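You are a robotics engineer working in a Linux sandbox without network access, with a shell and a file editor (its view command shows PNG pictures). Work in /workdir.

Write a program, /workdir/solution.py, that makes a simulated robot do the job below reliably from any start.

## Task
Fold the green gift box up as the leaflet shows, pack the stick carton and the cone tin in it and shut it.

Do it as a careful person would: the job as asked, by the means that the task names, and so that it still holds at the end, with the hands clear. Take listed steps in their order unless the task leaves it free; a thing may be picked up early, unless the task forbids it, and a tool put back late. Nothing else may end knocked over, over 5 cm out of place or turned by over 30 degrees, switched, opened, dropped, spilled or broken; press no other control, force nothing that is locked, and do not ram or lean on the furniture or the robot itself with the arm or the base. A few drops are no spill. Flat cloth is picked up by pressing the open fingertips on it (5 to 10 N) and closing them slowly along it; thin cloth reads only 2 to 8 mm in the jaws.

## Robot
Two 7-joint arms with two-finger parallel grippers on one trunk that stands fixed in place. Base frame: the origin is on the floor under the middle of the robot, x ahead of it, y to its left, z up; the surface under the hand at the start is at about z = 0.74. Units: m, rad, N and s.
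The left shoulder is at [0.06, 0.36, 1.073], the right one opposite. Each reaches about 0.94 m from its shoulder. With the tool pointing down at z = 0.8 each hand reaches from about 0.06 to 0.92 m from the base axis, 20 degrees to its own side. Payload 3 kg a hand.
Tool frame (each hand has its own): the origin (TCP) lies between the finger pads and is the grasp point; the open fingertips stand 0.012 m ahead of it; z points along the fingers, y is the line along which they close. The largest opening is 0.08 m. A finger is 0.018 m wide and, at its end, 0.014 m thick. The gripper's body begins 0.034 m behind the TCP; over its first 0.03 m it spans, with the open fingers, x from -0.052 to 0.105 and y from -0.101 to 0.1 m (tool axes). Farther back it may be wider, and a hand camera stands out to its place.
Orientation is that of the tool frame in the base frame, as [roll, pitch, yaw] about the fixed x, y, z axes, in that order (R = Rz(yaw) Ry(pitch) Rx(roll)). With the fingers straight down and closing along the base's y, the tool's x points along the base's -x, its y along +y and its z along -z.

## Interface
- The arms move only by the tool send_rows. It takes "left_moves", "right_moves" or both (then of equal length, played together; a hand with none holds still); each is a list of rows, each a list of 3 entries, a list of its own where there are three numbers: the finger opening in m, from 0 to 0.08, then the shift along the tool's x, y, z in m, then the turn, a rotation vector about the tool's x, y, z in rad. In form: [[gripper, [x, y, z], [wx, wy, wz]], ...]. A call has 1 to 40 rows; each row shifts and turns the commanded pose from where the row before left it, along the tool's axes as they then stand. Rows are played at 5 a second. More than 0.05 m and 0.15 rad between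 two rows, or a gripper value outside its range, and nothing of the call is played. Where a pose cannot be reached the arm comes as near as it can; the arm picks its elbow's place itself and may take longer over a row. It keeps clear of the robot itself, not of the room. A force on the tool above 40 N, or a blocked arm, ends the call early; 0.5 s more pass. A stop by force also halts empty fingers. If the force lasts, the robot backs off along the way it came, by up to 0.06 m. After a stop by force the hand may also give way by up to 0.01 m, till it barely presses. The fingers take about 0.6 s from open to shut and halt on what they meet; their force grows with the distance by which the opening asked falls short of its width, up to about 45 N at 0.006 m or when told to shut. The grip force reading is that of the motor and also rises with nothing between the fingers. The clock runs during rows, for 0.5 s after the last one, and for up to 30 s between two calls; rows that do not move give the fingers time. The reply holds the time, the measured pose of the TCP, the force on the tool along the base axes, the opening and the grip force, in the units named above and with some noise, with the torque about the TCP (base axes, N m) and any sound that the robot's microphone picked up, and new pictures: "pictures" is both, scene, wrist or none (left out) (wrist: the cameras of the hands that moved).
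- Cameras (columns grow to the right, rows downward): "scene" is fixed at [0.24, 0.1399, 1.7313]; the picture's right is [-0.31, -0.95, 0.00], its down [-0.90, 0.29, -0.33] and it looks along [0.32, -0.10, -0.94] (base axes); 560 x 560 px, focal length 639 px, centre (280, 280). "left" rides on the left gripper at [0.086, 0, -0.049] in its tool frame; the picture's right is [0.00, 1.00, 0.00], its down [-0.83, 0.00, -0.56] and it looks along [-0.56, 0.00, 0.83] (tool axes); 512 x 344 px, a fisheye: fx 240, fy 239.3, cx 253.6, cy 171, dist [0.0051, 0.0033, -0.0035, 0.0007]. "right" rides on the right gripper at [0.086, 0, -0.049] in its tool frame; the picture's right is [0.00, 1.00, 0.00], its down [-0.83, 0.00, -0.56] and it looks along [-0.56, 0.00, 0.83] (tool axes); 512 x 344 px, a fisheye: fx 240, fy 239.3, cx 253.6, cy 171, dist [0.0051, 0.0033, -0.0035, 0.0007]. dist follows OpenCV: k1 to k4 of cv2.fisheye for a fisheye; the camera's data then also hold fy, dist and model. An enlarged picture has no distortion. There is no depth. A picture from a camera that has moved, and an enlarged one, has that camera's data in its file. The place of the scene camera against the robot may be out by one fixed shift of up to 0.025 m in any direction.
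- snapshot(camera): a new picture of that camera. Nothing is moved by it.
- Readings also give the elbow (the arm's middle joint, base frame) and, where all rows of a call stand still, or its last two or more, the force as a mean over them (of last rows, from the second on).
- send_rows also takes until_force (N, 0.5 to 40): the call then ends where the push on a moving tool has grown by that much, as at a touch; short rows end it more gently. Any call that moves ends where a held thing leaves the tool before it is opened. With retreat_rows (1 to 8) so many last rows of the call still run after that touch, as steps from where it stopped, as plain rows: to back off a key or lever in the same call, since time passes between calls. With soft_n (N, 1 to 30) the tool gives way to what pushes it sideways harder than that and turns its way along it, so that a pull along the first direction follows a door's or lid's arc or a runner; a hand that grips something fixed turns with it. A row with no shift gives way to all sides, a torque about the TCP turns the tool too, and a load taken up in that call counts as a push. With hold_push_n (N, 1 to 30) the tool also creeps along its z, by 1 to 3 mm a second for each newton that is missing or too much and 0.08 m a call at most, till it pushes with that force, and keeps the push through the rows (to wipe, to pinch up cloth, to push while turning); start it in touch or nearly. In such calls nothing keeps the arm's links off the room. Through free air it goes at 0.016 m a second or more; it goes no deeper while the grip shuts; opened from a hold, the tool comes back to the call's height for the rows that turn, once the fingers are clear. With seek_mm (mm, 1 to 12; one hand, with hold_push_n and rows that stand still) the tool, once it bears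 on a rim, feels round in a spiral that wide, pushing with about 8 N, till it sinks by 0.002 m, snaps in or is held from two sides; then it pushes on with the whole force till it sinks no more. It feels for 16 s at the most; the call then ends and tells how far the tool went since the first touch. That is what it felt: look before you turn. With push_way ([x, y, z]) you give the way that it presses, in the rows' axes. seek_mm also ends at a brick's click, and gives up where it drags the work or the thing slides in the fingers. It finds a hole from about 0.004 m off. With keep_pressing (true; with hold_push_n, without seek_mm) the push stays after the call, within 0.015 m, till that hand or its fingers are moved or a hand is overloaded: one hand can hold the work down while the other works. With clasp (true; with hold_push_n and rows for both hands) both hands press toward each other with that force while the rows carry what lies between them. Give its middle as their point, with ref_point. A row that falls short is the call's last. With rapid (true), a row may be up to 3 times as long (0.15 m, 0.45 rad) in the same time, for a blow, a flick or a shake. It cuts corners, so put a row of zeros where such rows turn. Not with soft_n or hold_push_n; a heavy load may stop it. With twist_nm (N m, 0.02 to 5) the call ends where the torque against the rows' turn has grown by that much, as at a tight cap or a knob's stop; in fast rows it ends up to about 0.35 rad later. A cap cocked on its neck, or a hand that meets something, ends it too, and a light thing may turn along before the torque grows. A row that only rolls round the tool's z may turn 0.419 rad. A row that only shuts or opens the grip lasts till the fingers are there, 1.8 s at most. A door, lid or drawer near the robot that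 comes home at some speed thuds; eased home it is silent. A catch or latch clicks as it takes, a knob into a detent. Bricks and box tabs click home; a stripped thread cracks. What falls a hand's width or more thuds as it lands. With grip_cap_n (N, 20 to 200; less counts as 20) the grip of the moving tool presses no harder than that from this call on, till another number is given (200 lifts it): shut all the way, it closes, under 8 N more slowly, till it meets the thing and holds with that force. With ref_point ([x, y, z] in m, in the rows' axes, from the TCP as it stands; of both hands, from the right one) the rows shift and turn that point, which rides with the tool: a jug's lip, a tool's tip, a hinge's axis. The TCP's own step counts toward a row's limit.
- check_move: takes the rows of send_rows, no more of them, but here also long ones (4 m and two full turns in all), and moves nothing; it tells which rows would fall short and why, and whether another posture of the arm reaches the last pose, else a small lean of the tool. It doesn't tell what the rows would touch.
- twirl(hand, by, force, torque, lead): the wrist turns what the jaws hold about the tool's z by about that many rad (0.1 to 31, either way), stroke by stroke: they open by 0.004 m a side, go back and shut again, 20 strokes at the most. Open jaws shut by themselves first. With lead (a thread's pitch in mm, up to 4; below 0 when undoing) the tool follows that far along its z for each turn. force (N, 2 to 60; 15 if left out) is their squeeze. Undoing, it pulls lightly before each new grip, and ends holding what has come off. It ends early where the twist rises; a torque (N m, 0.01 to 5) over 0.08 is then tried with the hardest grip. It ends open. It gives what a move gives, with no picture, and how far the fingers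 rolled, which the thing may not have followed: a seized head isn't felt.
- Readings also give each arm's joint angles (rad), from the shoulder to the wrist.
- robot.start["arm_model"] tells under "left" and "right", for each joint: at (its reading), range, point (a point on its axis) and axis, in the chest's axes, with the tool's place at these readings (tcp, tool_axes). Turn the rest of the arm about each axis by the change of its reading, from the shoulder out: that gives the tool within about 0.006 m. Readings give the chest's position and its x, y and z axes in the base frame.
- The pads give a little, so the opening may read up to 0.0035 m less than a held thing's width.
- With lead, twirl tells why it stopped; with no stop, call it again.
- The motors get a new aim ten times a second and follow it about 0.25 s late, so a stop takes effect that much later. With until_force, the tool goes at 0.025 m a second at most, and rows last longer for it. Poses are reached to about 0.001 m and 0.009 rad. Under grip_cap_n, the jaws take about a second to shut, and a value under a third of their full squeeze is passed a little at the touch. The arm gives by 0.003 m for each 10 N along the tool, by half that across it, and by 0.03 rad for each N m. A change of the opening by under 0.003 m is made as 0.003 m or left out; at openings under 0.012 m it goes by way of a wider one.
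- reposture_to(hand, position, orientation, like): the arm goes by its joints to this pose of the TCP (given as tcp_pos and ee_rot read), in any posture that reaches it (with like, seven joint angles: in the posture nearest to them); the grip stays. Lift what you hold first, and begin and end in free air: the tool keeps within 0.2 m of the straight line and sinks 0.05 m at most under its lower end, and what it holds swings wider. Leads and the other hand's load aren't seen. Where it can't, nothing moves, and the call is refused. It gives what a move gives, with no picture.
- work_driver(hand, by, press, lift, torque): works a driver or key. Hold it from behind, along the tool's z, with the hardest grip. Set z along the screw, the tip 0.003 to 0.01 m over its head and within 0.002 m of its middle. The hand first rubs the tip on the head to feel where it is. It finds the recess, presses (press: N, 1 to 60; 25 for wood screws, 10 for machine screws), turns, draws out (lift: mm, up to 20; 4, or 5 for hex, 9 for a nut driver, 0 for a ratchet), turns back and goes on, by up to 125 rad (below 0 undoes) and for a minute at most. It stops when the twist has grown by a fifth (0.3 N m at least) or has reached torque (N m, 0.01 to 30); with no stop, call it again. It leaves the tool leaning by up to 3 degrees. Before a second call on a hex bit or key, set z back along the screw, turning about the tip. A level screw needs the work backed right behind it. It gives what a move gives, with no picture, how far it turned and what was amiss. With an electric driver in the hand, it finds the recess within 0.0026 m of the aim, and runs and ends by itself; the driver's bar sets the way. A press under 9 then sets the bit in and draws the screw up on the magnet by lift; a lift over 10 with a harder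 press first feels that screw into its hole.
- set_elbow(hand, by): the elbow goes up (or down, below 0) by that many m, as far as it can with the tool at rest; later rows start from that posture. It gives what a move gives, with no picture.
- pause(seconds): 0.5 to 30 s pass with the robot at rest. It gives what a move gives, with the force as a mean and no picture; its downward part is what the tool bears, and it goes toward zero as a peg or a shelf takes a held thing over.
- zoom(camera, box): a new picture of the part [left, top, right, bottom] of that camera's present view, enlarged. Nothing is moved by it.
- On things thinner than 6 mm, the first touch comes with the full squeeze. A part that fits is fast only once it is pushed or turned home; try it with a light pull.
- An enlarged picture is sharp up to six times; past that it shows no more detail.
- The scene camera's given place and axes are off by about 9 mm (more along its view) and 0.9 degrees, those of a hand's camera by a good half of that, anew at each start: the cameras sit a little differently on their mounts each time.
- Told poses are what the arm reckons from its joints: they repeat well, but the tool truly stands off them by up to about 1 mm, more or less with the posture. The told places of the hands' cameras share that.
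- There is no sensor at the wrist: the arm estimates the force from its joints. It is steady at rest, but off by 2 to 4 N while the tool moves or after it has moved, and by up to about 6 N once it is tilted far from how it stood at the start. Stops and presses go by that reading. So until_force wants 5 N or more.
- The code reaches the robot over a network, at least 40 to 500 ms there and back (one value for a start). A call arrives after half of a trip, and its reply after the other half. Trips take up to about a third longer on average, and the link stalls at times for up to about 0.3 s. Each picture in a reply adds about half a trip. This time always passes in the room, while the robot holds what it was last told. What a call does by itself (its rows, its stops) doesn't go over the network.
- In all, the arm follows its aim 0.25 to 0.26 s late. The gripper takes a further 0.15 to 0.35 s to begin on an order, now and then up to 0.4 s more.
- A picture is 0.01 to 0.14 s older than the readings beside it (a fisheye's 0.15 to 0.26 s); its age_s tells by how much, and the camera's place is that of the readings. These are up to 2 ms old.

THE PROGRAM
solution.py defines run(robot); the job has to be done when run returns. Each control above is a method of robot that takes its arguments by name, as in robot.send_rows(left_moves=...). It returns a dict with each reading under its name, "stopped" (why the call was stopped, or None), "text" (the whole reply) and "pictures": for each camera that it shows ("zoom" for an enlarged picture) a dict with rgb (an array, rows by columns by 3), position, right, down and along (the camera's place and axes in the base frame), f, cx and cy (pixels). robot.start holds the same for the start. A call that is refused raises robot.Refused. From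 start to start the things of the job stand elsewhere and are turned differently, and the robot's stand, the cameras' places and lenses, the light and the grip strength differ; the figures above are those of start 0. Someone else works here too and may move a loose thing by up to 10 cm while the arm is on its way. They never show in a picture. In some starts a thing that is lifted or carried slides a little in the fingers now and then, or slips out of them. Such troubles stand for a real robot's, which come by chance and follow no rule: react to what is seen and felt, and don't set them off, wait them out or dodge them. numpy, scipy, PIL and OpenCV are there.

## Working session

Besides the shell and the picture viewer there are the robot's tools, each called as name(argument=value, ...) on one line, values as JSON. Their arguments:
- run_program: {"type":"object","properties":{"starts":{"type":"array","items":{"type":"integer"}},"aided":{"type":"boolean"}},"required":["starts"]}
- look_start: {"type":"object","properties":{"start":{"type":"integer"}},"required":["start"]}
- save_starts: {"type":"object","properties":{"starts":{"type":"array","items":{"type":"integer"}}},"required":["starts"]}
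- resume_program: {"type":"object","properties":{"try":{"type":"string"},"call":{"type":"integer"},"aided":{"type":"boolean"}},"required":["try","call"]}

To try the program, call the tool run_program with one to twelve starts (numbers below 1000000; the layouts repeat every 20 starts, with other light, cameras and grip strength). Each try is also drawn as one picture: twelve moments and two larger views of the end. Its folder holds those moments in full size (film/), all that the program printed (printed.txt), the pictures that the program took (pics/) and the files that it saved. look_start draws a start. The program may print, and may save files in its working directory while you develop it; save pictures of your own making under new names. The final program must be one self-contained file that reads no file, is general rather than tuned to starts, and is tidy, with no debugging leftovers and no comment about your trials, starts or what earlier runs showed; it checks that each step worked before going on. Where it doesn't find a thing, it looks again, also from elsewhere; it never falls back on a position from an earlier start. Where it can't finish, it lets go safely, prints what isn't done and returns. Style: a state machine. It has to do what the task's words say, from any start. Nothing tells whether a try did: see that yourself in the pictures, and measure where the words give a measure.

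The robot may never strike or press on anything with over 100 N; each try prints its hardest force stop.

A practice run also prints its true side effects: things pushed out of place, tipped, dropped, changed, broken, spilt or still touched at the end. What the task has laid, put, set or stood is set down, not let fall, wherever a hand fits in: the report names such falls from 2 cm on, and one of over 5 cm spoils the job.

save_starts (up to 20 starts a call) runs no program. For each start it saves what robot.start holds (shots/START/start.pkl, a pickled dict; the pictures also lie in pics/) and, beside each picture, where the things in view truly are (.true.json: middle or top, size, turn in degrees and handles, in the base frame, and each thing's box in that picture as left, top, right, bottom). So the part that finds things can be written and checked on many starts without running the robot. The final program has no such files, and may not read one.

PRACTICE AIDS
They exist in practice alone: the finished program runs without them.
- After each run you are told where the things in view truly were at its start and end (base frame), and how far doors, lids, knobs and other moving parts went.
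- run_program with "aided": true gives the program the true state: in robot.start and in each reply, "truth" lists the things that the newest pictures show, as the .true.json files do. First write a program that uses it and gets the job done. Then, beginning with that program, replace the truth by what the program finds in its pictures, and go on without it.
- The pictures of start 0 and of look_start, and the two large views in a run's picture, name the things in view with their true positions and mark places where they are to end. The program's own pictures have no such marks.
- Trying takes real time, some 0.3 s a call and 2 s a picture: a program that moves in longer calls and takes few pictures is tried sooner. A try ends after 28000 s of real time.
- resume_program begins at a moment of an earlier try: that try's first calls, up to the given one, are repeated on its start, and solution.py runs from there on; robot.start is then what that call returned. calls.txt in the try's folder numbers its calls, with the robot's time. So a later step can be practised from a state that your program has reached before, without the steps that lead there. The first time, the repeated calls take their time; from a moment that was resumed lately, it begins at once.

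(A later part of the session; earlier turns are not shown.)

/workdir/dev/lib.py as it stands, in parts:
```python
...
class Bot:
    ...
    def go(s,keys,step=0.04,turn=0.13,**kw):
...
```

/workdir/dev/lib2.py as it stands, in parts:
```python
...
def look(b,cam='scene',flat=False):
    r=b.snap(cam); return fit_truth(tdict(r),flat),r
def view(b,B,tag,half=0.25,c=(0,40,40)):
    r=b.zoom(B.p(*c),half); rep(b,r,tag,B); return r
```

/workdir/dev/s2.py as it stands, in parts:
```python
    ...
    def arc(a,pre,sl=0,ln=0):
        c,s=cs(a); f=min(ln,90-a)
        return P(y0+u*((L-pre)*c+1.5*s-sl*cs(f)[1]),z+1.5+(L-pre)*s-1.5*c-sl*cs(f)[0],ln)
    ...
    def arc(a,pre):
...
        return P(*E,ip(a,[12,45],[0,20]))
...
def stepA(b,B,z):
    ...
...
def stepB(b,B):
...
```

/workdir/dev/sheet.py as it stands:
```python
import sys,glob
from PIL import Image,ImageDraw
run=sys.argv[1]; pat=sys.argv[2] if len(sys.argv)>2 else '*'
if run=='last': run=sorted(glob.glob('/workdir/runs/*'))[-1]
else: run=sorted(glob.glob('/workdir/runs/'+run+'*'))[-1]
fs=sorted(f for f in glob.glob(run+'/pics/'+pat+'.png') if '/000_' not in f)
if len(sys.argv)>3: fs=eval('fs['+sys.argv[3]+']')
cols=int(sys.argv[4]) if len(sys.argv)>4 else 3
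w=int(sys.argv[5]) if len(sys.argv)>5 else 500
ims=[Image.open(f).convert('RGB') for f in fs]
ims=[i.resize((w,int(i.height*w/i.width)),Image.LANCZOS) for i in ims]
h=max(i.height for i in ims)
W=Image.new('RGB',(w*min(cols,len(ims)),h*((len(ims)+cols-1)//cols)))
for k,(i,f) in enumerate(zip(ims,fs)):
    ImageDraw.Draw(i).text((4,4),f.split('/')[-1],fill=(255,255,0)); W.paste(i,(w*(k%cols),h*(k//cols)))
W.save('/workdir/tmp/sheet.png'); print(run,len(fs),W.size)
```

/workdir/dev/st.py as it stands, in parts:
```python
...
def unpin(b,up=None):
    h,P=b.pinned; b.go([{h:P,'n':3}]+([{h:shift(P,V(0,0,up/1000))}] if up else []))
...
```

View /workdir/tmp/sheet.png

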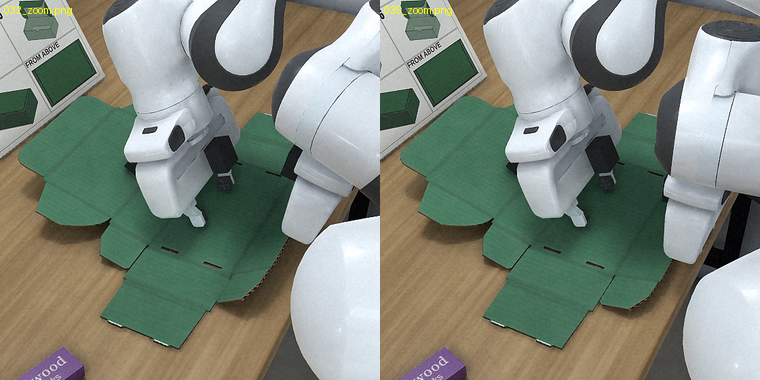

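```bash
cd /workdir/dev && cat lib.py lib2.py st.py s2.py e17.py mk.sh res.sh
```

```text
import numpy as np, cv2
from scipy.spatial.transform import Rotation as Rot
from PIL import Image
np.set_printoptions(precision=4, suppress=True, linewidth=160)
TZ=0.74
def Rx(d): return Rot.from_euler('x',d,degrees=True).as_matrix()
def Ry(d): return Rot.from_euler('y',d,degrees=True).as_matrix()
def Rz(d): return Rot.from_euler('z',d,degrees=True).as_matrix()
DOWN=np.diag([-1.,1.,-1.])
def V(*a): return np.array(a,float)
class Abort(Exception): pass
class Bot:
    strict=False
    def __init__(s,robot):
        s.r=robot; s.last=robot.start; s.cmd={}; s.g={}; s.T={}; s.n=0
        for h in ('left','right'):
            s.sync(h); s.g[h]=min(0.08,max(0,robot.start[h+'_width']))
        s.take(robot.start)
    def take(s,r):
        for t in r.get('truth',[]) or []:
            s.T[t['name'].replace('green gift box ','')]=t
    def pose(s,h):
        return np.array(s.last[h+'_tcp_pos']), Rot.from_euler('xyz',s.last[h+'_ee_rot']).as_matrix()
    def sync(s,h): s.cmd[h]=s.pose(h)
    def F(s,h): return np.array(s.last[h+'_force'])
    def rows(s,h,poses):
        p,R=s.cmd[h]; out=[]
        for q,Q,g in poses:
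            out.append([float(g),(R.T@(q-p)).tolist(),Rot.from_matrix(R.T@Q).as_rotvec().tolist()]); p,R=q,Q
        return out
    def path(s,keys,step=0.04,turn=0.13):
        """keys: list of dicts hand->(p,R,g)"""
        cur={h:(*s.cmd[h],s.g[h]) for h in s.cmd}
        hs=[h for h in ('left','right') if any(h in k for k in keys)]
        out={h:[] for h in hs}
        for k in keys:
            n=k.get('n',1); tg={}
            for h in hs:
                t=k.get(h,cur[h]); t=tuple(t[i] if i<len(t) and t[i] is not None else cur[h][i] for i in range(3)); tg[h]=t
                n=max(n,int(np.ceil(np.linalg.norm(t[0]-cur[h][0])/k.get('step',step)-1e-6)),int(np.ceil(Rot.from_matrix(cur[h][1].T@t[1]).magnitude()/turn-1e-6)))
            for h in hs:
                a,b=cur[h],tg[h]; w=Rot.from_matrix(a[1].T@b[1]).as_rotvec()
                for i in range(1,n+1):
                    out[h].append((a[0]+(b[0]-a[0])*i/n,a[1]@Rot.from_rotvec(w*i/n).as_matrix(),b[2]))
                cur[h]=b
        return out
    def go(s,keys,step=0.04,turn=0.13,**kw):
        if isinstance(keys,dict): keys=[keys]
        P=s.path(keys,step,turn); n=len(next(iter(P.values())))
        for i in range(0,n,40):
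            a={h+'_moves':s.rows(h,P[h][i:i+40]) for h in P}
            r=s.r.send_rows(**a,**kw); s.last=r; s.take(r); s.n+=1
            for h in P:
                q=P[h][i:i+40][-1]; s.cmd[h]=q[:2]; s.g[h]=q[2]
            ex=s.notes(r)
            if ex: print('NOTE',ex[:400])
            if r['stopped'] or 'short' in ex or 'ended' in ex:
                for h in (s.cmd if r['stopped'] and 'limit' in r['stopped'] else P): s.sync(h)
                if s.strict and 'until_force' not in kw: s.show('ABORT'); raise Abort()
                break
        return r
    def notes(s,r):
        return ' | '.join(l for l in r['text'].split('\n') if l and not l.startswith(('time:','left_','right_','chest','left joints allow','right joints allow','stops so far')) and 'picture' not in l[:12])
    def check(s,keys):
        if isinstance(keys,dict): keys=[keys]
        P=s.path(keys,9,9)
        return s.r.check_move(**{h+'_moves':s.rows(h,P[h]) for h in P})
    def show(s,tag=''):
        o=f"[{tag}] t={s.last['time']:.1f}"
        for h in ('left','right'):
            p,R=s.pose(h); e=(p-s.cmd[h][0])*1000
            o+=f" {h[0]}: e={np.round(e,1)} a={np.degrees(Rot.from_matrix(R.T@s.cmd[h][1]).magnitude()):.1f} F={np.round(s.F(h),1)} w={s.last[h+'_width']*1000:.1f}"
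        print(o)
    def zoom(s,p,half,cam='scene'):
        c=s.r.start['pictures']['scene'] if 'scene' in (s.r.start.get('pictures') or {}) else s.scene()
        d=p-c['position']; z=d@c['along']; u=c['cx']+c['f']*(d@c['right'])/z; v=c['cy']+c['f']*(d@c['down'])/z; w=c['f']*half/z
        r=s.r.zoom(camera='scene',box=[int(max(0,u-w)),int(max(0,v-w)),int(min(560,u+w)),int(min(560,v+w))]); s.take(r); return r
    def scene(s):
        if not hasattr(s,'_sc'): s._sc=s.r.snapshot(camera='scene')['pictures']['scene']
        return s._sc
    def snap(s,cam='scene'):
        r=s.r.snapshot(camera=cam); s.take(r); return r
    def angles(s,r):
        print('   ang:',{t['name'].replace('green gift box ',''):t['now'] for t in r.get('truth',[]) if 'now' in t and abs(t['now'])>0.5}, [(t['centre'],t['yaw'],t.get('tilt')) for t in r.get('truth',[]) if t['name']=='green gift box'])
class Frame:
    def __init__(s,c,yaw): s.o=V(c[0],c[1],TZ); s.R=Rz(yaw); s.yaw=yaw
    def p(s,x,y,z): return s.o+s.R@V(x,y,z)/1000
    def inv(s,p): return s.R.T@(p-s.o)*1000
    def tool(s,cam_az,lean_az=0,lean=0):
        """fingers down, camera towards azimuth cam_az (box frame), then body leaning towards lean_az"""
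        R=Rz(cam_az)@np.diag([1.,-1.,-1.])
        ax=V(-np.sin(np.radians(lean_az)),np.cos(np.radians(lean_az)),0)
        return s.R@Rot.from_rotvec(ax*np.radians(lean)).as_matrix()@R
def boxframe(b):
    t=b.T['green gift box']; return Frame(t['centre'],t['yaw'])
def tip(p,R,off=(0,0,12)):
    return p-R@np.array(off)/1000
_log=open('log.txt','w',buffering=1)
def print(*a):
    _log.write(' '.join(str(x) for x in a)+'\n')
def cs(d): return np.cos(np.radians(d)),np.sin(np.radians(d))
# ---- dev additions
PIV={'front wall':(0,-56.5),'back wall':(0,56.5),'left outer wall':(-108.2,0),'right outer wall':(108.2,0),'green gift box':(0,0)}
FLATPIV={'lid':(0,117.7),'tuck flap':(0,227.5),'left wall top':(-169.4,0),'right wall top':(169.4,0),'left inner wall':(-176.1,0),'right inner wall':(176.1,0)}
def tdict(r): return {t['name'].replace('green gift box ',''):t for t in r.get('truth',[])}
def fit_truth(T,flat=False):
    P=dict(PIV); 
    if flat: P.update(FLATPIV)
    a=[];c=[]
    for k,v in P.items():
        if k in T: a.append(v); c.append((T[k].get('pivot') or T[k]['centre'])[:2])
    a=np.array(a)/1000; c=np.array(c)
    if len(a)<3: 
        t=T['green gift box']; return Frame(t['centre'],t['yaw'])
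    A=a-a.mean(0); C=c-c.mean(0); th=np.arctan2((A[:,0]*C[:,1]-A[:,1]*C[:,0]).sum(),(A*C).sum())
    R=np.array([[np.cos(th),-np.sin(th)],[np.sin(th),np.cos(th)]]); o=c.mean(0)-R@a.mean(0)
    return Frame(o,np.degrees(th))
def H(B,pt,az,fwd=0,side=0,off=(0,0,-12),g=None):
    """tool pose: point off (upright hand axes = box axes) at pt; fwd leans to -Y, side to +X"""
    L=Rx(fwd)@Ry(side)
    return (B.p(*(np.array(pt,float)-L@np.array(off,float))),B.R@L@Rz(az)@np.diag([1.,-1.,-1.]),None if g is None else g/1000)
def inb(b,B,h,off=(0,0,12)):
    p,R=b.pose(h); return B.inv(p+R@np.array(off)/1000)
def rep(b,r,tag,B=None):
    b.show(tag); T=tdict(r)
    short=lambda k:''.join(w[0] for w in k.split()) if k!='lid' else 'lid'
    s=' '.join(f"{short(k)}={t['now']:.0f}" for k,t in sorted(T.items()) if 'now' in t and abs(t['now'])>1.5)
    if 'green gift box' in T:
        t=T['green gift box']; F=fit_truth(T)
        s+=f" | box {np.round(B.inv(F.o)[:2],1) if B else F.o} dyaw {F.yaw-(B.yaw if B else 0):.1f} z {t['centre'][2]} tilt {t.get('tilt')}"
    print('     ',s)
def look(b,cam='scene',flat=False):
    r=b.snap(cam); return fit_truth(tdict(r),flat),r
def view(b,B,tag,half=0.25,c=(0,40,40)):
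    r=b.zoom(B.p(*c),half); rep(b,r,tag,B); return r
SG={'left':-1,'right':1}
def cage(b,B,G):
    def K(F,x,y,z): return {h:H(F,(s*x,y,z),-90,0,0,(-s*14,0,-12),0) for h,s in SG.items()}
    b.go([K(B,165,133,90),K(B,165,133,8),{**K(B,165,133,-1.5),'n':4},{'left':(None,),'n':1}]); b.show('table')
    z={h:inb(b,B,h)[2] for h in SG}; print(z); z=np.mean(list(z.values()))+0.9
    b.go([{**K(B,165,133,z),'n':1},{**K(B,127,123.5,z),'step':0.008}]); b.show('caged')
    n=int(np.ceil(max(np.linalg.norm(B.p(s*127,123,0)-G.p(s*127,123,0)) for s in (-1,1))/0.01))
    ks=[]
    for i in range(1,n+1):
        t=i/n; F=Frame(B.o+(G.o-B.o)*t,B.yaw+(G.yaw-B.yaw)*t); ks.append(K(F,127,123.5,z))
    b.go(ks); b.show('moved')
    b.go([{**K(G,140,127,z+1),'n':2},K(G,160,127,120)])
def chk(b,tag,keys):
    r=b.check(keys); print('CHECK',tag,r['text'][:230].replace('\n',' | '))
def shift(P,d): return (P[0]+d,)+tuple(P[1:])
def pin(b,B,h,pt,az,fwd=0,side=0,g=60,depth=12,high=100,z0=3,bias=(0,0)):
    """bias: force in N that the hand puts on the work, box axes"""
    x,y=pt; z=z0+9*abs(np.sin(np.radians(fwd))); P=lambda z:H(B,(x,y,z),az,fwd,side,g=g)
    w=V(0.06,-0.36*SG[h],0)-P(z)[0]; w[2]=0; w=V(0.00050,0.00028,0)*w/np.linalg.norm(w)
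    C=V(0.00042,0.00030,0); f=B.R@V(*bias,0)
    b.go(([{h:P(high)}] if high else [])+[{h:P(z+10)},{h:P(z+2.5),'n':2},{h:P(z),'n':2},{h:shift(P(z-2.5),2.5*w),'n':2},{h:shift(P(z-depth),depth*w+C*f),'n':3},{h:(None,),'n':2}]); b.show('pin')
    b.pinned=(h,P(z+3))
def unpin(b,up=None):
    h,P=b.pinned; b.go([{h:P,'n':3}]+([{h:shift(P,V(0,0,up/1000))}] if up else []))
def lift(b,B,h,hinge,u,L,az,half,lean,end,r_end,g=0,push=4.4,high=60,lean0=0,thick=18):
    u=V(*u,0); o=V(*hinge,0); off=-half*u+V(0,0,-12)
    P=lambda r,z,ln=lean0: H(B,o+r*u+V(0,0,z),az,-u[1]*ln,u[0]*ln,off,g)
    zz=thick*np.sin(np.radians(lean0))
    b.go([{h:P(L+7,high)},{h:P(L+5,10)},{h:P(L+4,zz+2.5),'n':2},{h:P(L+4,zz-1.5),'n':4},{h:(None,)}])
    z=zz-1.5+(b.pose(h)[0]-b.cmd[h][0])[2]*1000-0.3
    r=L-3; b.go([{h:P(L+3,z+0.5)},{h:P(r,z),'n':5},{h:(None,)}])
    for i in range(3):
        e=(b.pose(h)[0]-b.cmd[h][0])@(B.R@u)*1000
        print('   edge z %.1f r %.1f e %.1f F'%(z,r,e),b.F(h))
        if e>1.6: break
        r-=2; b.go([{h:P(r,z),'n':2},{h:(None,)}])
    o=o+(r+e-L)*u; r0=L-push; ks=[{h:P(r0,z)}]
    for a in [1,2.5,4.5,7,10,14,18,23,29,35]+list(range(42,end,7))+[end,end]:
        c,s=cs(a); rr=np.interp(a,[25,65],[r0,r_end]); t=np.interp(a,[40,70],[0,1.5])
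        ks.append({h:P(rr*c+t*s,np.interp(a,[0,40],[z,1.5])+rr*s-t*c,np.interp(a,[8,55],[lean0,lean]))})
    return ks,P
def front(b,B):
    b.go({'right':H(B,(130,-130,130),-90,g=0),'left':H(B,(-20,25,130),-90,-20,g=70)})
    pin(b,B,'left',(0,25),-90,fwd=-20,g=70,high=0,bias=(0,-2.2))
    ks,P=lift(b,B,'right',(35,-56.5),(0,-1),60.2,-90,9,28,113,45)
    r=b.go(ks[:9],pictures='wrist'); rep(b,r,'23',B)
    r=b.go(ks[9:],pictures='wrist'); rep(b,r,'113',B)
    b.go([{'right':P(20,50,28),'step':0.01},{'right':P(45,100,20)}]); view(b,B,'front')
    unpin(b,90)
def back(b,B):
    b.go([{'left':H(B,(-15,-12,110),-90,12)},{'right':H(B,(230,-60,150),-90)},{'right':H(B,(200,200,130),-90)}])
    pin(b,B,'left',(-15,-12),-90,fwd=12,g=70,high=0,bias=(0,2.2))
    h='right'
    ks,P=lift(b,B,h,(20,227.5),(0,1),54.1,-90,9,8,95,40,high=90)
    r=b.go(ks[:9],pictures='wrist'); rep(b,r,'23',B)
    r=b.go(ks[9:],pictures='wrist'); rep(b,r,'95',B)
    b.go([{h:P(22,45,8),'step':0.01},{h:P(22,90,0)}])
    def G(y,z,g=None,fwd=0): return H(B,(25,y,z+38),0,fwd,10,(0,0,0),g)
    b.go([{h:G(227.5,70,60)},{h:G(227.5,2.5)},{h:(None,None,0.0),'n':6}]); view(b,B,'tuck pinched')
    def D(al,be): return G(56.5+61.2*cs(al)[0]+109.8*cs(be)[0],1.5+61.2*cs(al)[1]+109.8*cs(be)[1])
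    b.go([{h:D(a,c)} for a,c in ((2,2),(5,4),(9,6),(14,8),(20,9),(27,9),(35,9),(45,8),(45,8))]); view(b,B,'45')
    b.go([{h:D(a,c)} for a,c in ((55,7),(65,6),(75,5),(85,4),(95,2),(104,1),(113,0),(113,0))]); view(b,B,'113')
    b.go([{h:D(a,0)} for a in (106,98,91,91)]+[{h:(None,None,0.06),'n':4},{h:shift(D(91,0),V(0,0,0.06))}]); view(b,B,'rest')
ip=np.interp
def err(b,B,h): return B.R.T@(b.pose(h)[0]-b.cmd[h][0])*1000
def table(b,B,P,z=-1.5):
    b.go([P(10),{**P(2.5),'n':2},{**P(z),'n':4},P(z)])
    return {h:z+err(b,B,h)[2] for h in P(0) if h in SG}
def edge_arc(P,y0,z,u,L):
    def arc(a,pre,sl=0,ln=0):
        c,s=cs(a); f=min(ln,90-a)
        return P(y0+u*((L-pre)*c+1.5*s-sl*cs(f)[1]),z+1.5+(L-pre)*s-1.5*c-sl*cs(f)[0],ln)
    return arc
def FP(B): return lambda y,z,ln=0: H(B,(0,y,z),-90,ln,0,(0,9,-12),26)
def engage(b,B,z,y=-116.7):
    h='left'; P=FP(B)
    b.go([{h:P(y-4,z+0.4)},{h:P(y+3,z),'n':6},{h:(None,)}]); e=err(b,B,h); print('edge z %.1f e'%z,e,b.F(h))
    return y+3+e[1]+116.7
def crease_back(b,B):
    h='left'; P=FP(B)
    b.go([{'right':H(B,(120,70,140),0,g=70),h:P(-135,120)},{'right':H(B,(0,70,70),90,-25,g=70),h:P(-123,30)}])
    pin(b,B,'right',(0,70),90,fwd=-25,g=70,high=0,depth=11,bias=(0,-4))
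    z=table(b,B,lambda z:{h:P(-121.5,z)})[h]-0.1
    dy=engage(b,B,z)
    def arc(a,pre):
        f=ip(a,[0,22,30,45],[0,9,10,10]); E=V(56.5+dy,z+1.5)+113*V(-cs(a)[0],cs(a)[1])+(60.2-pre)*V(-cs(a+f)[0],cs(a+f)[1])-1.5*V(cs(a+f)[1],cs(a+f)[0])
        return P(*E,ip(a,[12,45],[0,20]))
    for S in ([0,0.3,0.8,1.5,2.5,4,6,8,10,12.5,15,17.5,20,22.5,25,28,31,34,37],[40,44,48,52]):
        b.go([{h:arc(a,ip(a,[0,8,35,50],[3,4.3,4.3,4.3]))} for a in S+S[-1:]]); view(b,B,f'base {S[-1]}',c=(0,0,50))
    b.go([{h:arc(44,2)},{h:arc(36,0)},{h:arc(28,-6)},{h:P(-135,90,10)}]); view(b,B,'let go',c=(0,0,50))
    unpin(b,50); view(b,B,'unpinned',c=(0,40,50))
    return z
def stepA(b,B,z):
    h='left'; L=60.2; P=FP(B)
    b.go([{'right':H(B,(0,14,60),90,-26,g=70)}])
    pin(b,B,'right',(0,14),90,fwd=-26,g=70,high=0,depth=11,bias=(0,-4))
    B,r=look(b); rep(b,r,'pinned',B); P=FP(B)
    b.go([{h:P(-123,10)},{h:P(-122,z+2),'n':2}])
    arc=edge_arc(P,-56.5+engage(b,B,z),z,-1,L)
    b.go([{h:arc(a,ip(a,[0,15],[3.5,5]),0,ip(a,[7,39],[0,12]))} for a in (0,1,2.5,4.5,7,10,13,16,20,24,28,32,36,39,39)]); view(b,B,'first')
    b.go([{h:arc(30,3,0,9)},{h:arc(18,0,0,4)},{h:arc(12,-4)},{h:P(-121,z+2.5)}])
    unpin(b,8); pin(b,B,'right',(0,32),90,fwd=-26,g=70,high=0,depth=8,bias=(0,-1.5))
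    def arc2(a): return arc(a,ip(a,[11,20,45,70],[1.5,3,3,0]),ip(a,[35,70],[8,12]),ip(a,[12,50,90],[0,24,32]))
    b.go([{h:arc(11,0,8)},{h:arc2(11),'n':2}]+[{h:arc2(a)} for a in [13,16,20,25,30,36,43,51,60,70,81,92,103,113,122,129,134,137,137]]); view(b,B,'top')
    b.r.pause(seconds=8)
    b.go([{h:arc2(a)} for a in (125,110,95,80,70)]+[{h:P(-95,55,22)},{h:P(-100,130,10)}])
    unpin(b,110); view(b,B,'A rest')
def stepB(b,B):
    h='right'
    P=lambda y,z,ln=0: H(B,(0,y,z),90,-ln,0,(0,-9,-12),26)
    b.go([{h:P(200,170),'left':H(B,(0,-18,110),-90,20,g=70)},{h:P(282,110)},{h:P(282,42)}])
    pin(b,B,'left',(0,-14),-90,fwd=20,g=70,high=0,depth=8,bias=(0,1.5))
    def K(a,r,ln,pre=0):
        l=ip(a,[16,40,90,100],[0,7,8,0]); E=V(56.5,1.5)+min(r,61.2)*V(*cs(a))+max(r-61.2,0)*V(*cs(a+l))+1.5*V(cs(a+l)[1],-cs(a+l)[0])
        return E
    def edge(a):
        ln=ip(a,[20,70],[0,45]); E=K(a,225-ip(a,[16,50,70],[2,2,0]),ln); f=min(ln,90-a-8)
        return P(*(E-20*V(cs(f)[1],cs(f)[0])),ln)
    for S in ([16,18,21,25,30],[36,42,48],[54,60,66,72]):
        b.go([{h:edge(a)} for a in S+S[-1:]]); view(b,B,f'B {S[-1]}',c=(0,80,80))
    for S in ([(76,190,45),(80,165,45),(84,135,45),(88,105,45)],[(93,75,45),(100,52,43),(110,48,40)],[(120,48,38),(128,48,37),(134,48,36),(138,48,36)]):
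        b.go([{h:P(*K(*k),k[2])} for k in S+S[-1:]]); view(b,B,f'B {S[-1]}',c=(0,60,80))
    b.r.pause(seconds=8)
    b.go([{h:P(*K(120,48,0),38)},{h:P(*K(100,48,0),43)},{h:P(110,50,45)},{h:P(170,60,30)}]); view(b,B,'end',c=(0,60,80))
    unpin(b,70); view(b,B,'unpinned',c=(0,60,80))
def run(robot):
    b=Bot(robot); B,r=look(b,flat=True); b.strict=True
    try:
        z=crease_back(b,B)
        stepA(b,B,z)
        B,r=look(b)
        stepB(b,B)
    except Abort: view(b,B,'abort')
#!/bin/bash
cd /workdir/dev; cat lib.py lib2.py "$@" > ../solution.py; python3 -m py_compile ../solution.py
#!/bin/bash
cd /workdir; d=$(ls -d runs/* | sort | tail -1); cat $d/log.txt; python3 dev/sheet.py last "${1:-*zoom*}" "${2:-:}" ${3:-3} ${4:-420}
```

```bash
cd /workdir && ls; ls -d */ | head -50; ls runs 2>/dev/null | tail -5
```

```text
__pycache__
dev
pics
runs
shots
solution.py
start0
tmp
__pycache__/
dev/
pics/
runs/
shots/
start0/
tmp/
032_start3
033_start3
034_start3
035_start3
036_start3
```

```bash
cd /workdir && cat runs/036_start3/log.txt; cat runs/036_start3/calls.txt | cut -c1-160; ls runs/036_start3 runs/036_start3/pics | head -60
```

```text
[pin] t=19.2 l: e=[-0.3 -1.1  0.9] a=0.5 F=[ 0.   0.3 -1.9] w=26.1 r: e=[ 4.6  2.2 10.8] a=0.8 F=[ 4.4  2.4 18.8] w=70.2
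edge z 0.1 e [ 1.2612 -3.8273  0.9   ] [-13.   -0.2   0.5]
[base 37] t=29.0 l: e=[-2.6 -1.3  2.6] a=0.4 F=[-10.5   4.2   4.2] w=25.7 r: e=[ 5.5  2.2 10.8] a=0.9 F=[ 6.8  2.1 17.8] w=69.8
      bw=36 fw=10 low=3 row=2 | box [ 0.3 11.2] dyaw 0.0 z 0.775 tilt 36
[base 52] t=31.9 l: e=[-1.7 -1.7  3.5] a=0.2 F=[-8.7  1.1  7.8] w=26.1 r: e=[ 5.8  2.1 10.9] a=0.9 F=[ 7.2  2.  17.9] w=69.8
      bw=51 fw=10 low=3 row=2 | box [ 0.6 21.6] dyaw -0.2 z 0.785 tilt 51
[let go] t=34.1 l: e=[ 0.5 -1.5  0.8] a=0.2 F=[ 2.6 -1.2 -1.6] w=26.1 r: e=[ 4.7  1.9 10.6] a=0.7 F=[ 4.2  1.4 18.1] w=69.8
      bw=16 low=3 row=3 | box [0.5 2. ] dyaw 0.0 z 0.757 tilt 16
[unpinned] t=36.5 l: e=[ 0.9 -1.5  0.7] a=0.1 F=[ 2.4 -0.6 -0.9] w=26.1 r: e=[-0.7  0.2  1.1] a=0.3 F=[ 0.6 -0.3 -1.1] w=69.8
      bw=16 | box [0.5 1. ] dyaw 0.0 z 0.757 tilt 16
[pin] t=41.8 l: e=[ 0.5 -1.3  0.8] a=0.2 F=[ 1.9 -1.7  0.4] w=26.1 r: e=[ 4.3  2.3 10.8] a=0.6 F=[ 2.6 -1.2 22.4] w=69.4
[pinned] t=41.8 l: e=[ 0.5 -1.3  0.8] a=0.2 F=[ 1.9 -1.7  0.4] w=26.1 r: e=[ 4.3  2.3 10.8] a=0.6 F=[ 2.6 -1.2 22.4] w=69.4
      bw=14 | box [0. 0.] dyaw 0.0 z 0.741 tilt 0
edge z 0.1 e [ 1.1 -3.2  0.3] [-11.7   0.4   1.6]
[first] t=50.3 l: e=[-3.2 -0.7  0.8] a=0.6 F=[-11.5   1.8  -1.4] w=26.1 r: e=[ 5.5  2.3 11. ] a=0.8 F=[ 6.8  0.2 19.9] w=69.8
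      bw=15 fw=37 | box [0. 2.] dyaw 0.0 z 0.741 tilt 0
NOTE stopped in row 2 (right hand): the force on the tool passed its limit at 40 N (the readings are from after the stop); the commanded pose is now the measured one
[ABORT] t=53.7 l: e=[0. 0. 0.] a=0.0 F=[0.1 1.5 0.9] w=26.1 r: e=[0. 0. 0.] a=0.0 F=[-0.7  1.5 -0.2] w=69.8
[abort] t=53.7 l: e=[0. 0. 0.] a=0.0 F=[0.1 1.5 0.9] w=26.1 r: e=[0. 0. 0.] a=0.0 F=[-0.7  1.5 -0.2] w=69.8
      bw=15 fw=16 | box [ 0.7 -0.2] dyaw -0.2 z 0.742 tilt 0
1 3.5 s send_rows
2 5.6 s send_rows
3 7.2 s send_rows
4 9.1 s send_rows
5 9.5 s snapshot
6 15.7 s send_rows
7 19.2 s send_rows
8 21.6 s send_rows
9 24.1 s send_rows
10 29.0 s send_rows
11 29.3 s snapshot
12 29.9 s zoom
13 31.9 s send_rows
14 32.3 s zoom
15 34.1 s send_rows
16 34.5 s zoom
17 36.5 s send_rows
18 36.9 s zoom
19 38.3 s send_rows
20 41.8 s send_rows
21 42.1 s snapshot
22 44.0 s send_rows
23 46.5 s send_rows
24 50.3 s send_rows
25 50.7 s zoom
26 52.5 s send_rows
27 53.7 s send_rows
28 54.0 s zoom
runs/036_start3:
calls.txt
film
film.png
log.txt
pics
printed.txt
solution.py

runs/036_start3/pics:
006_scene.json
006_scene.png
015_scene.json
015_scene.png
016_zoom.json
016_zoom.png
018_zoom.json
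018_zoom.png
020_zoom.json
020_zoom.png
023_zoom.json
023_zoom.png
027_scene.json
027_scene.png
032_zoom.json
032_zoom.png
035_zoom.json
035_zoom.png
```

View /workdir/tmp/leaf.png

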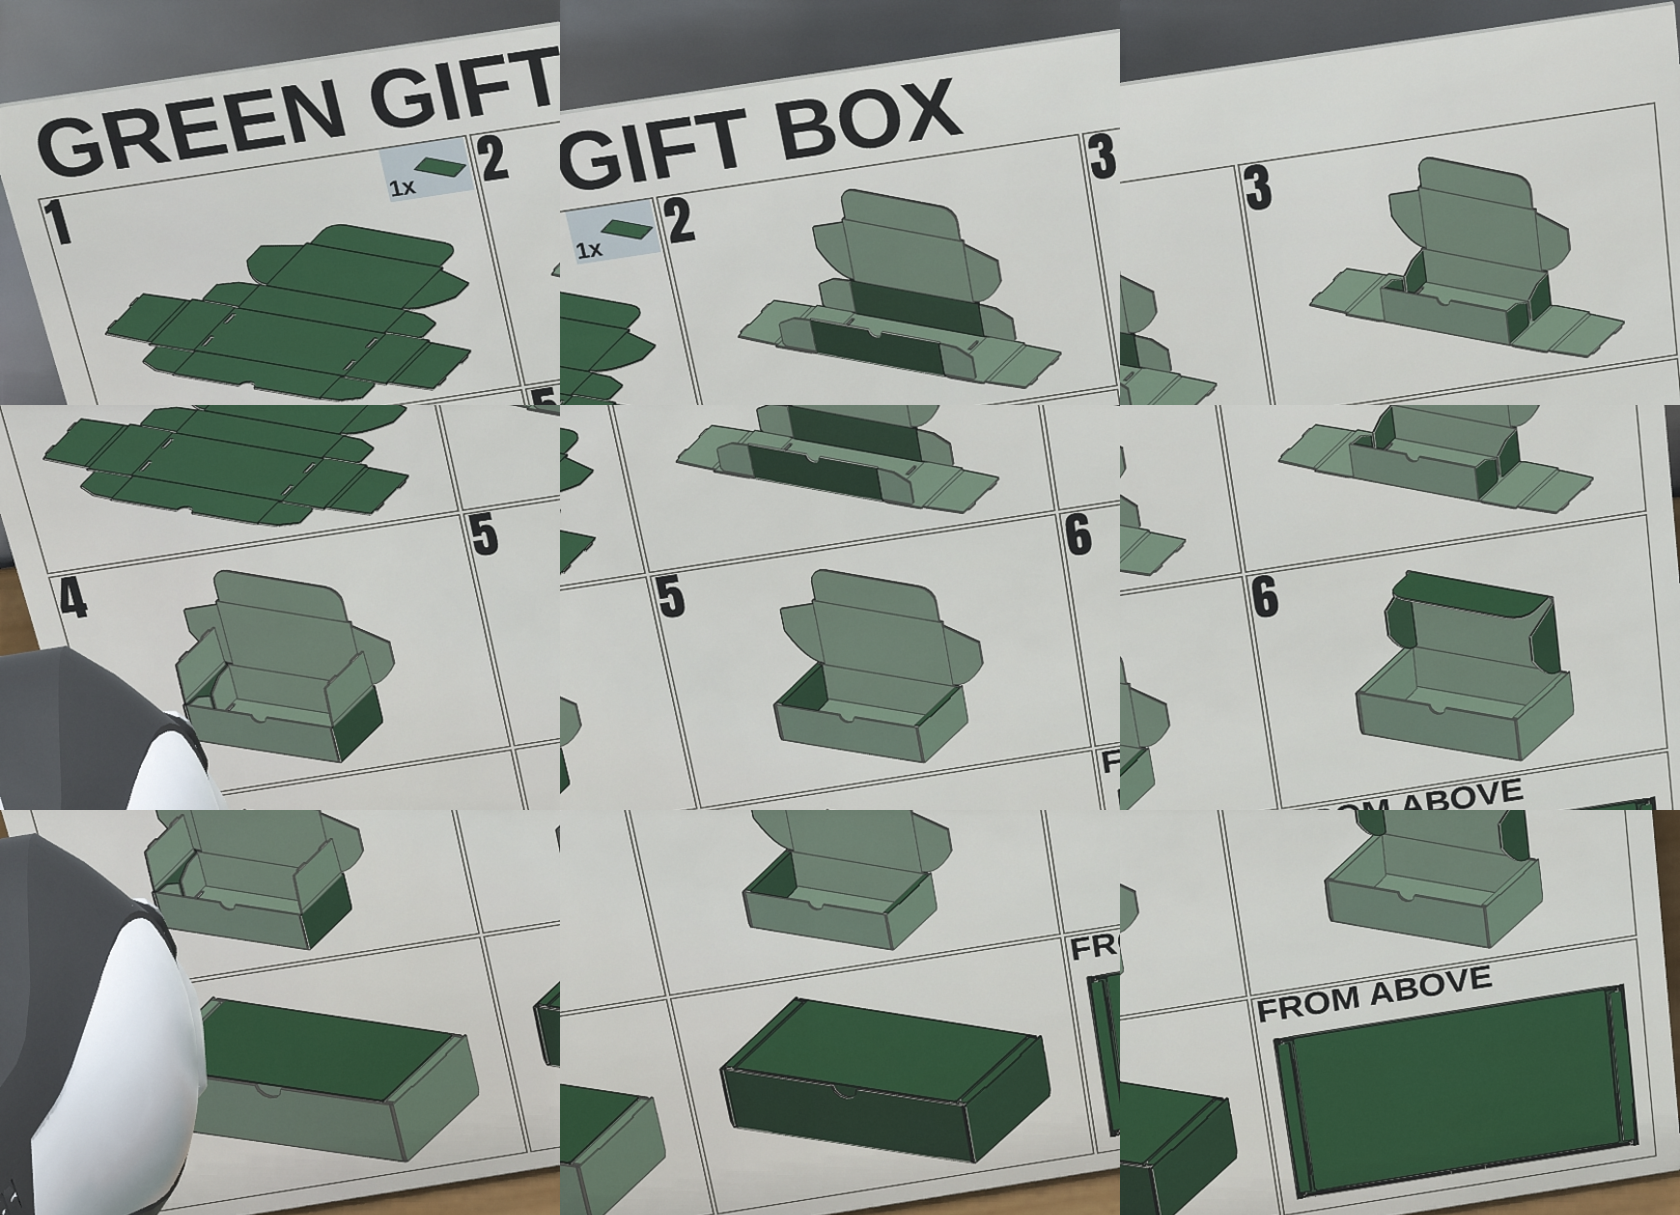

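```bash
cd /workdir/dev && python3 - <<'E'
s=open('s2.py').read()
s=s.replace("{h:arc(12,-4)},{h:P(-121,z+2.5)}])\n    unpin(b,8); pin","{h:arc(12,-4,0,4)},{h:P(-135,25,15)}])\n    unpin(b,12); pin")
s=s.replace("b.go([{h:arc(11,0,8)},{h:arc2(11),'n':2}]","b.go([{h:P(-122,z+4,2)},{h:arc(11,-3,8)},{h:arc(11,0,8)},{h:arc2(11),'n':2}]")
open('s2.py','w').write(s)
E
cat > e18.py <<'E'
def run(robot):
    b=Bot(robot); B,r=look(b); b.strict=True
    try:
        stepA(b,B,0.1)
        B,r=look(b)
        stepB(b,B)
    except Abort: view(b,B,'abort')
E
./mk.sh st.py s2.py e18.py
```

```text
(no output)
```

resume_program(try="036_start3", call=18, aided=true)

```text
start 3: the program ran to its end; ended at 115 s after 38 calls; force stops 0; side effects: none; picture: runs/037_start3/film.png
truly, at the start (base frame, m): green gift box middle [0.414, 0.024, 0.741], turned -93.0 degrees; stick carton middle [0.451, 0.382, 0.749], turned -108.0 degrees; green gift box inside top [0.418, 0.023, 0.743], turned -93.0 degrees; cone tin middle [0.603, -0.231, 0.749], turned 101.0 degrees; green gift box right lid wing middle [0.581, -0.104, 0.741], turned to 0.0 degrees (shut 90.0, open 0.0); green gift box right back ear middle [0.493, -0.11, 0.741], turned to 0.0 degrees (shut 90.0, open 0.0); green gift box right outer wall middle [0.407, -0.115, 0.741], turned to 0.0 degrees (shut 90.0, open 0.0); green gift box right wall top middle [0.405, -0.149, 0.741], turned to 0.0 degrees (shut 90.0, open 0.0); green gift box lid middle [0.586, 0.015, 0.741], turned to -0.0 degrees (shut 90.0, open 0.0); green gift box back wall middle [0.501, 0.019, 0.741], turned to -0.0 degrees (shut 90.0, open 0.0); green gift box right inner wall middle [0.404, -0.182, 0.741], turned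 to 0.0 degrees (shut 90.0, open 0.0); green gift box tuck flap middle [0.668, 0.011, 0.741], turned to -0.0 degrees (shut 90.0, open 0.0); green gift box left lid wing middle [0.593, 0.134, 0.741], turned to 0.0 degrees (shut 90.0, open 0.0); green gift box left back ear middle [0.506, 0.149, 0.741], turned to 0.0 degrees (shut 90.0, open 0.0); leaflet middle [0.818, -0.014, 0.873], turned -94.0 degrees; green gift box left inner wall middle [0.424, 0.23, 0.741], turned to 0.0 degrees (shut 90.0, open 0.0)
truly, at the end (base frame, m): green gift box middle [0.384, 0.004, 0.741], turned -90.0 degrees; stick carton middle [0.451, 0.382, 0.749], turned -108.0 degrees; green gift box inside top [0.388, 0.004, 0.743], turned -90.0 degrees; cone tin middle [0.603, -0.231, 0.749], turned 101.0 degrees; green gift box front wall middle [0.322, 0.004, 0.771], turned to 78.9 degrees (shut 90.0, open 0.0); green gift box lid middle [0.487, 0.004, 0.848], turned to -0.3 degrees (shut 90.0, open 0.0); green gift box back wall middle [0.453, 0.004, 0.77], turned to 66.2 degrees (shut 90.0, open 0.0); green gift box tuck flap middle [0.521, 0.005, 0.922], turned to 0.4 degrees (shut 90.0, open 0.0); green gift box left front ear middle [0.321, 0.134, 0.77], turned to -0.6 degrees (shut 90.0, open 0.0); green gift box right lid wing middle [0.488, -0.115, 0.848], turned to 0.1 degrees (shut 90.0, open 0.0); green gift box right front ear middle [0.322, -0.126, 0.77], turned to -0.6 degrees (shut 90.0, open 0.0); green gift box left lid wing middle [0.487, 0.124, 0.848], turned to 0.2 degrees (shut 90.0, open 0.0); green gift box left outer wall middle [0.384, 0.143, 0.742], turned to 0.2 degrees (shut 90.0, open 0.0); green gift box left back ear middle [0.452, 0.134, 0.768], turned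 to 0.0 degrees (shut 90.0, open 0.0); green gift box right outer wall middle [0.384, -0.135, 0.742], turned to 0.2 degrees (shut 90.0, open 0.0); green gift box right back ear middle [0.452, -0.125, 0.768], turned to 0.1 degrees (shut 90.0, open 0.0)
truly, parts that move: green gift box right lid wing turns from 90 (shut) to 0 (open) degrees: 0 at the start, 0 to 0.1 on the way, 0.1 at the end; green gift box right back ear turns from 90 (shut) to 0 (open) degrees: 0 at the start, 0 to 0.1 on the way, 0.1 at the end; green gift box right outer wall turns from 90 (shut) to 0 (open) degrees: 0 at the start, 0 to 2.8 on the way, 0.2 at the end; green gift box right wall top turns from 90 (shut) to 0 (open) degrees: 0 at the start, 0 to 0 on the way, -0 at the end; green gift box lid turns from 90 (shut) to 0 (open) degrees: -0 at the start, -11.3 to 10.8 on the way, -0.3 at the end; green gift box back wall turns from 90 (shut) to 0 (open) degrees: -0 at the start, -0 to 120.2 on the way, 66.2 at the end; green gift box right inner wall turns from 90 (shut) to 0 (open) degrees: 0 at the start, 0 to 0 on the way, 0 at the end; green gift box tuck flap turns from 90 (shut) to 0 (open) degrees: -0 at the start, -0 to 3 on the way, 0.4 at the end
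```

```bash
cd /workdir/dev && ./res.sh '*zoom' : 4 380
```

```text
[pin] t=42.4 l: e=[-0.2  0.1  0. ] a=0.1 F=[ 0.9  0.2 -1.1] w=26.1 r: e=[ 5.9  2.4 10.7] a=0.8 F=[ 3.6 -1.  24.1] w=69.8
[pinned] t=42.4 l: e=[-0.2  0.1  0. ] a=0.1 F=[ 0.9  0.2 -1.1] w=26.1 r: e=[ 5.9  2.4 10.7] a=0.8 F=[ 3.6 -1.  24.1] w=69.8
      bw=14 | box [0. 0.] dyaw 0.0 z 0.741 tilt 0
edge z 0.1 e [-0.3 -3.9  0.1] [-10.1  -1.    3.7]
[first] t=51.1 l: e=[-3.9  0.8  0.6] a=0.4 F=[-11.5   1.1   0.7] w=26.1 r: e=[ 6.7  2.  10.8] a=1.0 F=[ 6.   0.5 23.4] w=69.8
      bw=14 fw=36 | box [0.  0.6] dyaw 0.0 z 0.741 tilt 0
[pin] t=58.9 l: e=[ 0.2  0.4 -0.4] a=0.3 F=[ 2.8 -0.4  0.5] w=26.1 r: e=[3.5 1.2 7.8] a=0.6 F=[-0.9  0.3 17.7] w=69.8
[top] t=64.8 l: e=[-1.5 -0.6  0.8] a=0.3 F=[-5.4  0.5  1.7] w=26.1 r: e=[3.8 1.1 7.8] a=0.8 F=[ 0.1  0.9 17.9] w=69.8
      bw=12 fw=134 | box [ 0.2 -0. ] dyaw 0.0 z 0.742 tilt 0
[A rest] t=78.8 l: e=[ 0.6  0.7 -0.5] a=0.2 F=[ 0.3 -1.4 -1.4] w=26.1 r: e=[ 0.5 -0.8  0.3] a=0.3 F=[ 0.5 -1.1  0.9] w=69.8
      bw=15 fw=79 | box [0.8 2.2] dyaw 0.2 z 0.756 tilt 15
[pin] t=86.6 l: e=[ 1.6 -1.   7.6] a=0.0 F=[ 2.6 -1.  24.2] w=69.4 r: e=[-0.3  0.3  0.9] a=0.3 F=[-0.1  0.4  0.1] w=26.1
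[B 30] t=88.6 l: e=[ 1.5 -1.1  7.6] a=0.0 F=[ 2.3 -0.6 24.2] w=69.4 r: e=[1.3 0.5 3.2] a=0.3 F=[ 4.  -0.5  1.5] w=26.1
      bw=30 fw=79 lid=4 | box [-0.  -2.6] dyaw -0.2 z 0.741 tilt 0
[B 48] t=90.8 l: e=[ 1.3 -1.   7.6] a=0.0 F=[ 2.1 -0.7 24.3] w=69.4 r: e=[0.5 0.1 3. ] a=0.0 F=[ 3.1 -2.5  3.4] w=26.1
      bw=45 fw=79 lid=10 tf=3 | box [-0.  -2.8] dyaw -0.0 z 0.741 tilt 0
[B 72] t=93.2 l: e=[ 1.3 -1.   7.6] a=0.1 F=[ 2.2 -0.2 24.5] w=69.4 r: e=[0.9 0.5 0.7] a=0.2 F=[-1.7 -0.7 -1. ] w=26.1
      bw=68 fw=79 lid=11 tf=2 | box [-0.  -2.8] dyaw -0.0 z 0.741 tilt 0
[B (88, 105, 45)] t=95.6 l: e=[ 1.3 -1.   7.6] a=0.1 F=[ 2.1 -0.7 24.3] w=69.4 r: e=[ 0.6 -0.2  0.7] a=0.1 F=[ 0.2 -0.7 -0.5] w=26.1
      bw=87 fw=79 lid=6 | box [-0.  -2.8] dyaw -0.0 z 0.741 tilt 0
[B (110, 48, 40)] t=97.8 l: e=[ 1.3 -1.   7.6] a=0.0 F=[ 1.7 -0.5 24.8] w=69.4 r: e=[ 1.1 -0.6  1. ] a=0.2 F=[1.3 1.1 1.8] w=26.1
      bw=105 fw=79 | box [-0.  -2.8] dyaw -0.0 z 0.741 tilt 0
[B (138, 48, 36)] t=100.2 l: e=[ 1.1 -1.1  7.7] a=0.2 F=[-0.5 -0.3 24.1] w=69.4 r: e=[ 9.  -0.4  8.3] a=0.3 F=[12.3 -0.8 15.9] w=26.1
      bw=120 fw=79 lid=-11 | box [-0.  -3.2] dyaw -0.2 z 0.741 tilt 0
[end] t=111.9 l: e=[ 0.5 -1.3  7.6] a=0.1 F=[-0.4  0.6 24.6] w=69.4 r: e=[-0.3 -0.2  0.7] a=0.4 F=[-2.1  0.2 -1.6] w=26.1
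      bw=66 fw=79 | box [-0.  -3.8] dyaw -0.0 z 0.741 tilt 0
[unpinned] t=114.3 l: e=[ 0.8  0.5 -0.6] a=0.3 F=[-0.1 -0.5 -2.2] w=69.8 r: e=[ 0.1 -0.4  0.8] a=0.3 F=[-1.4 -0.1 -0.2] w=26.1
      bw=66 fw=79 | box [-0.  -3.6] dyaw -0.2 z 0.741 tilt 0
/workdir/runs/037_start3 12 (1520, 1140)
```

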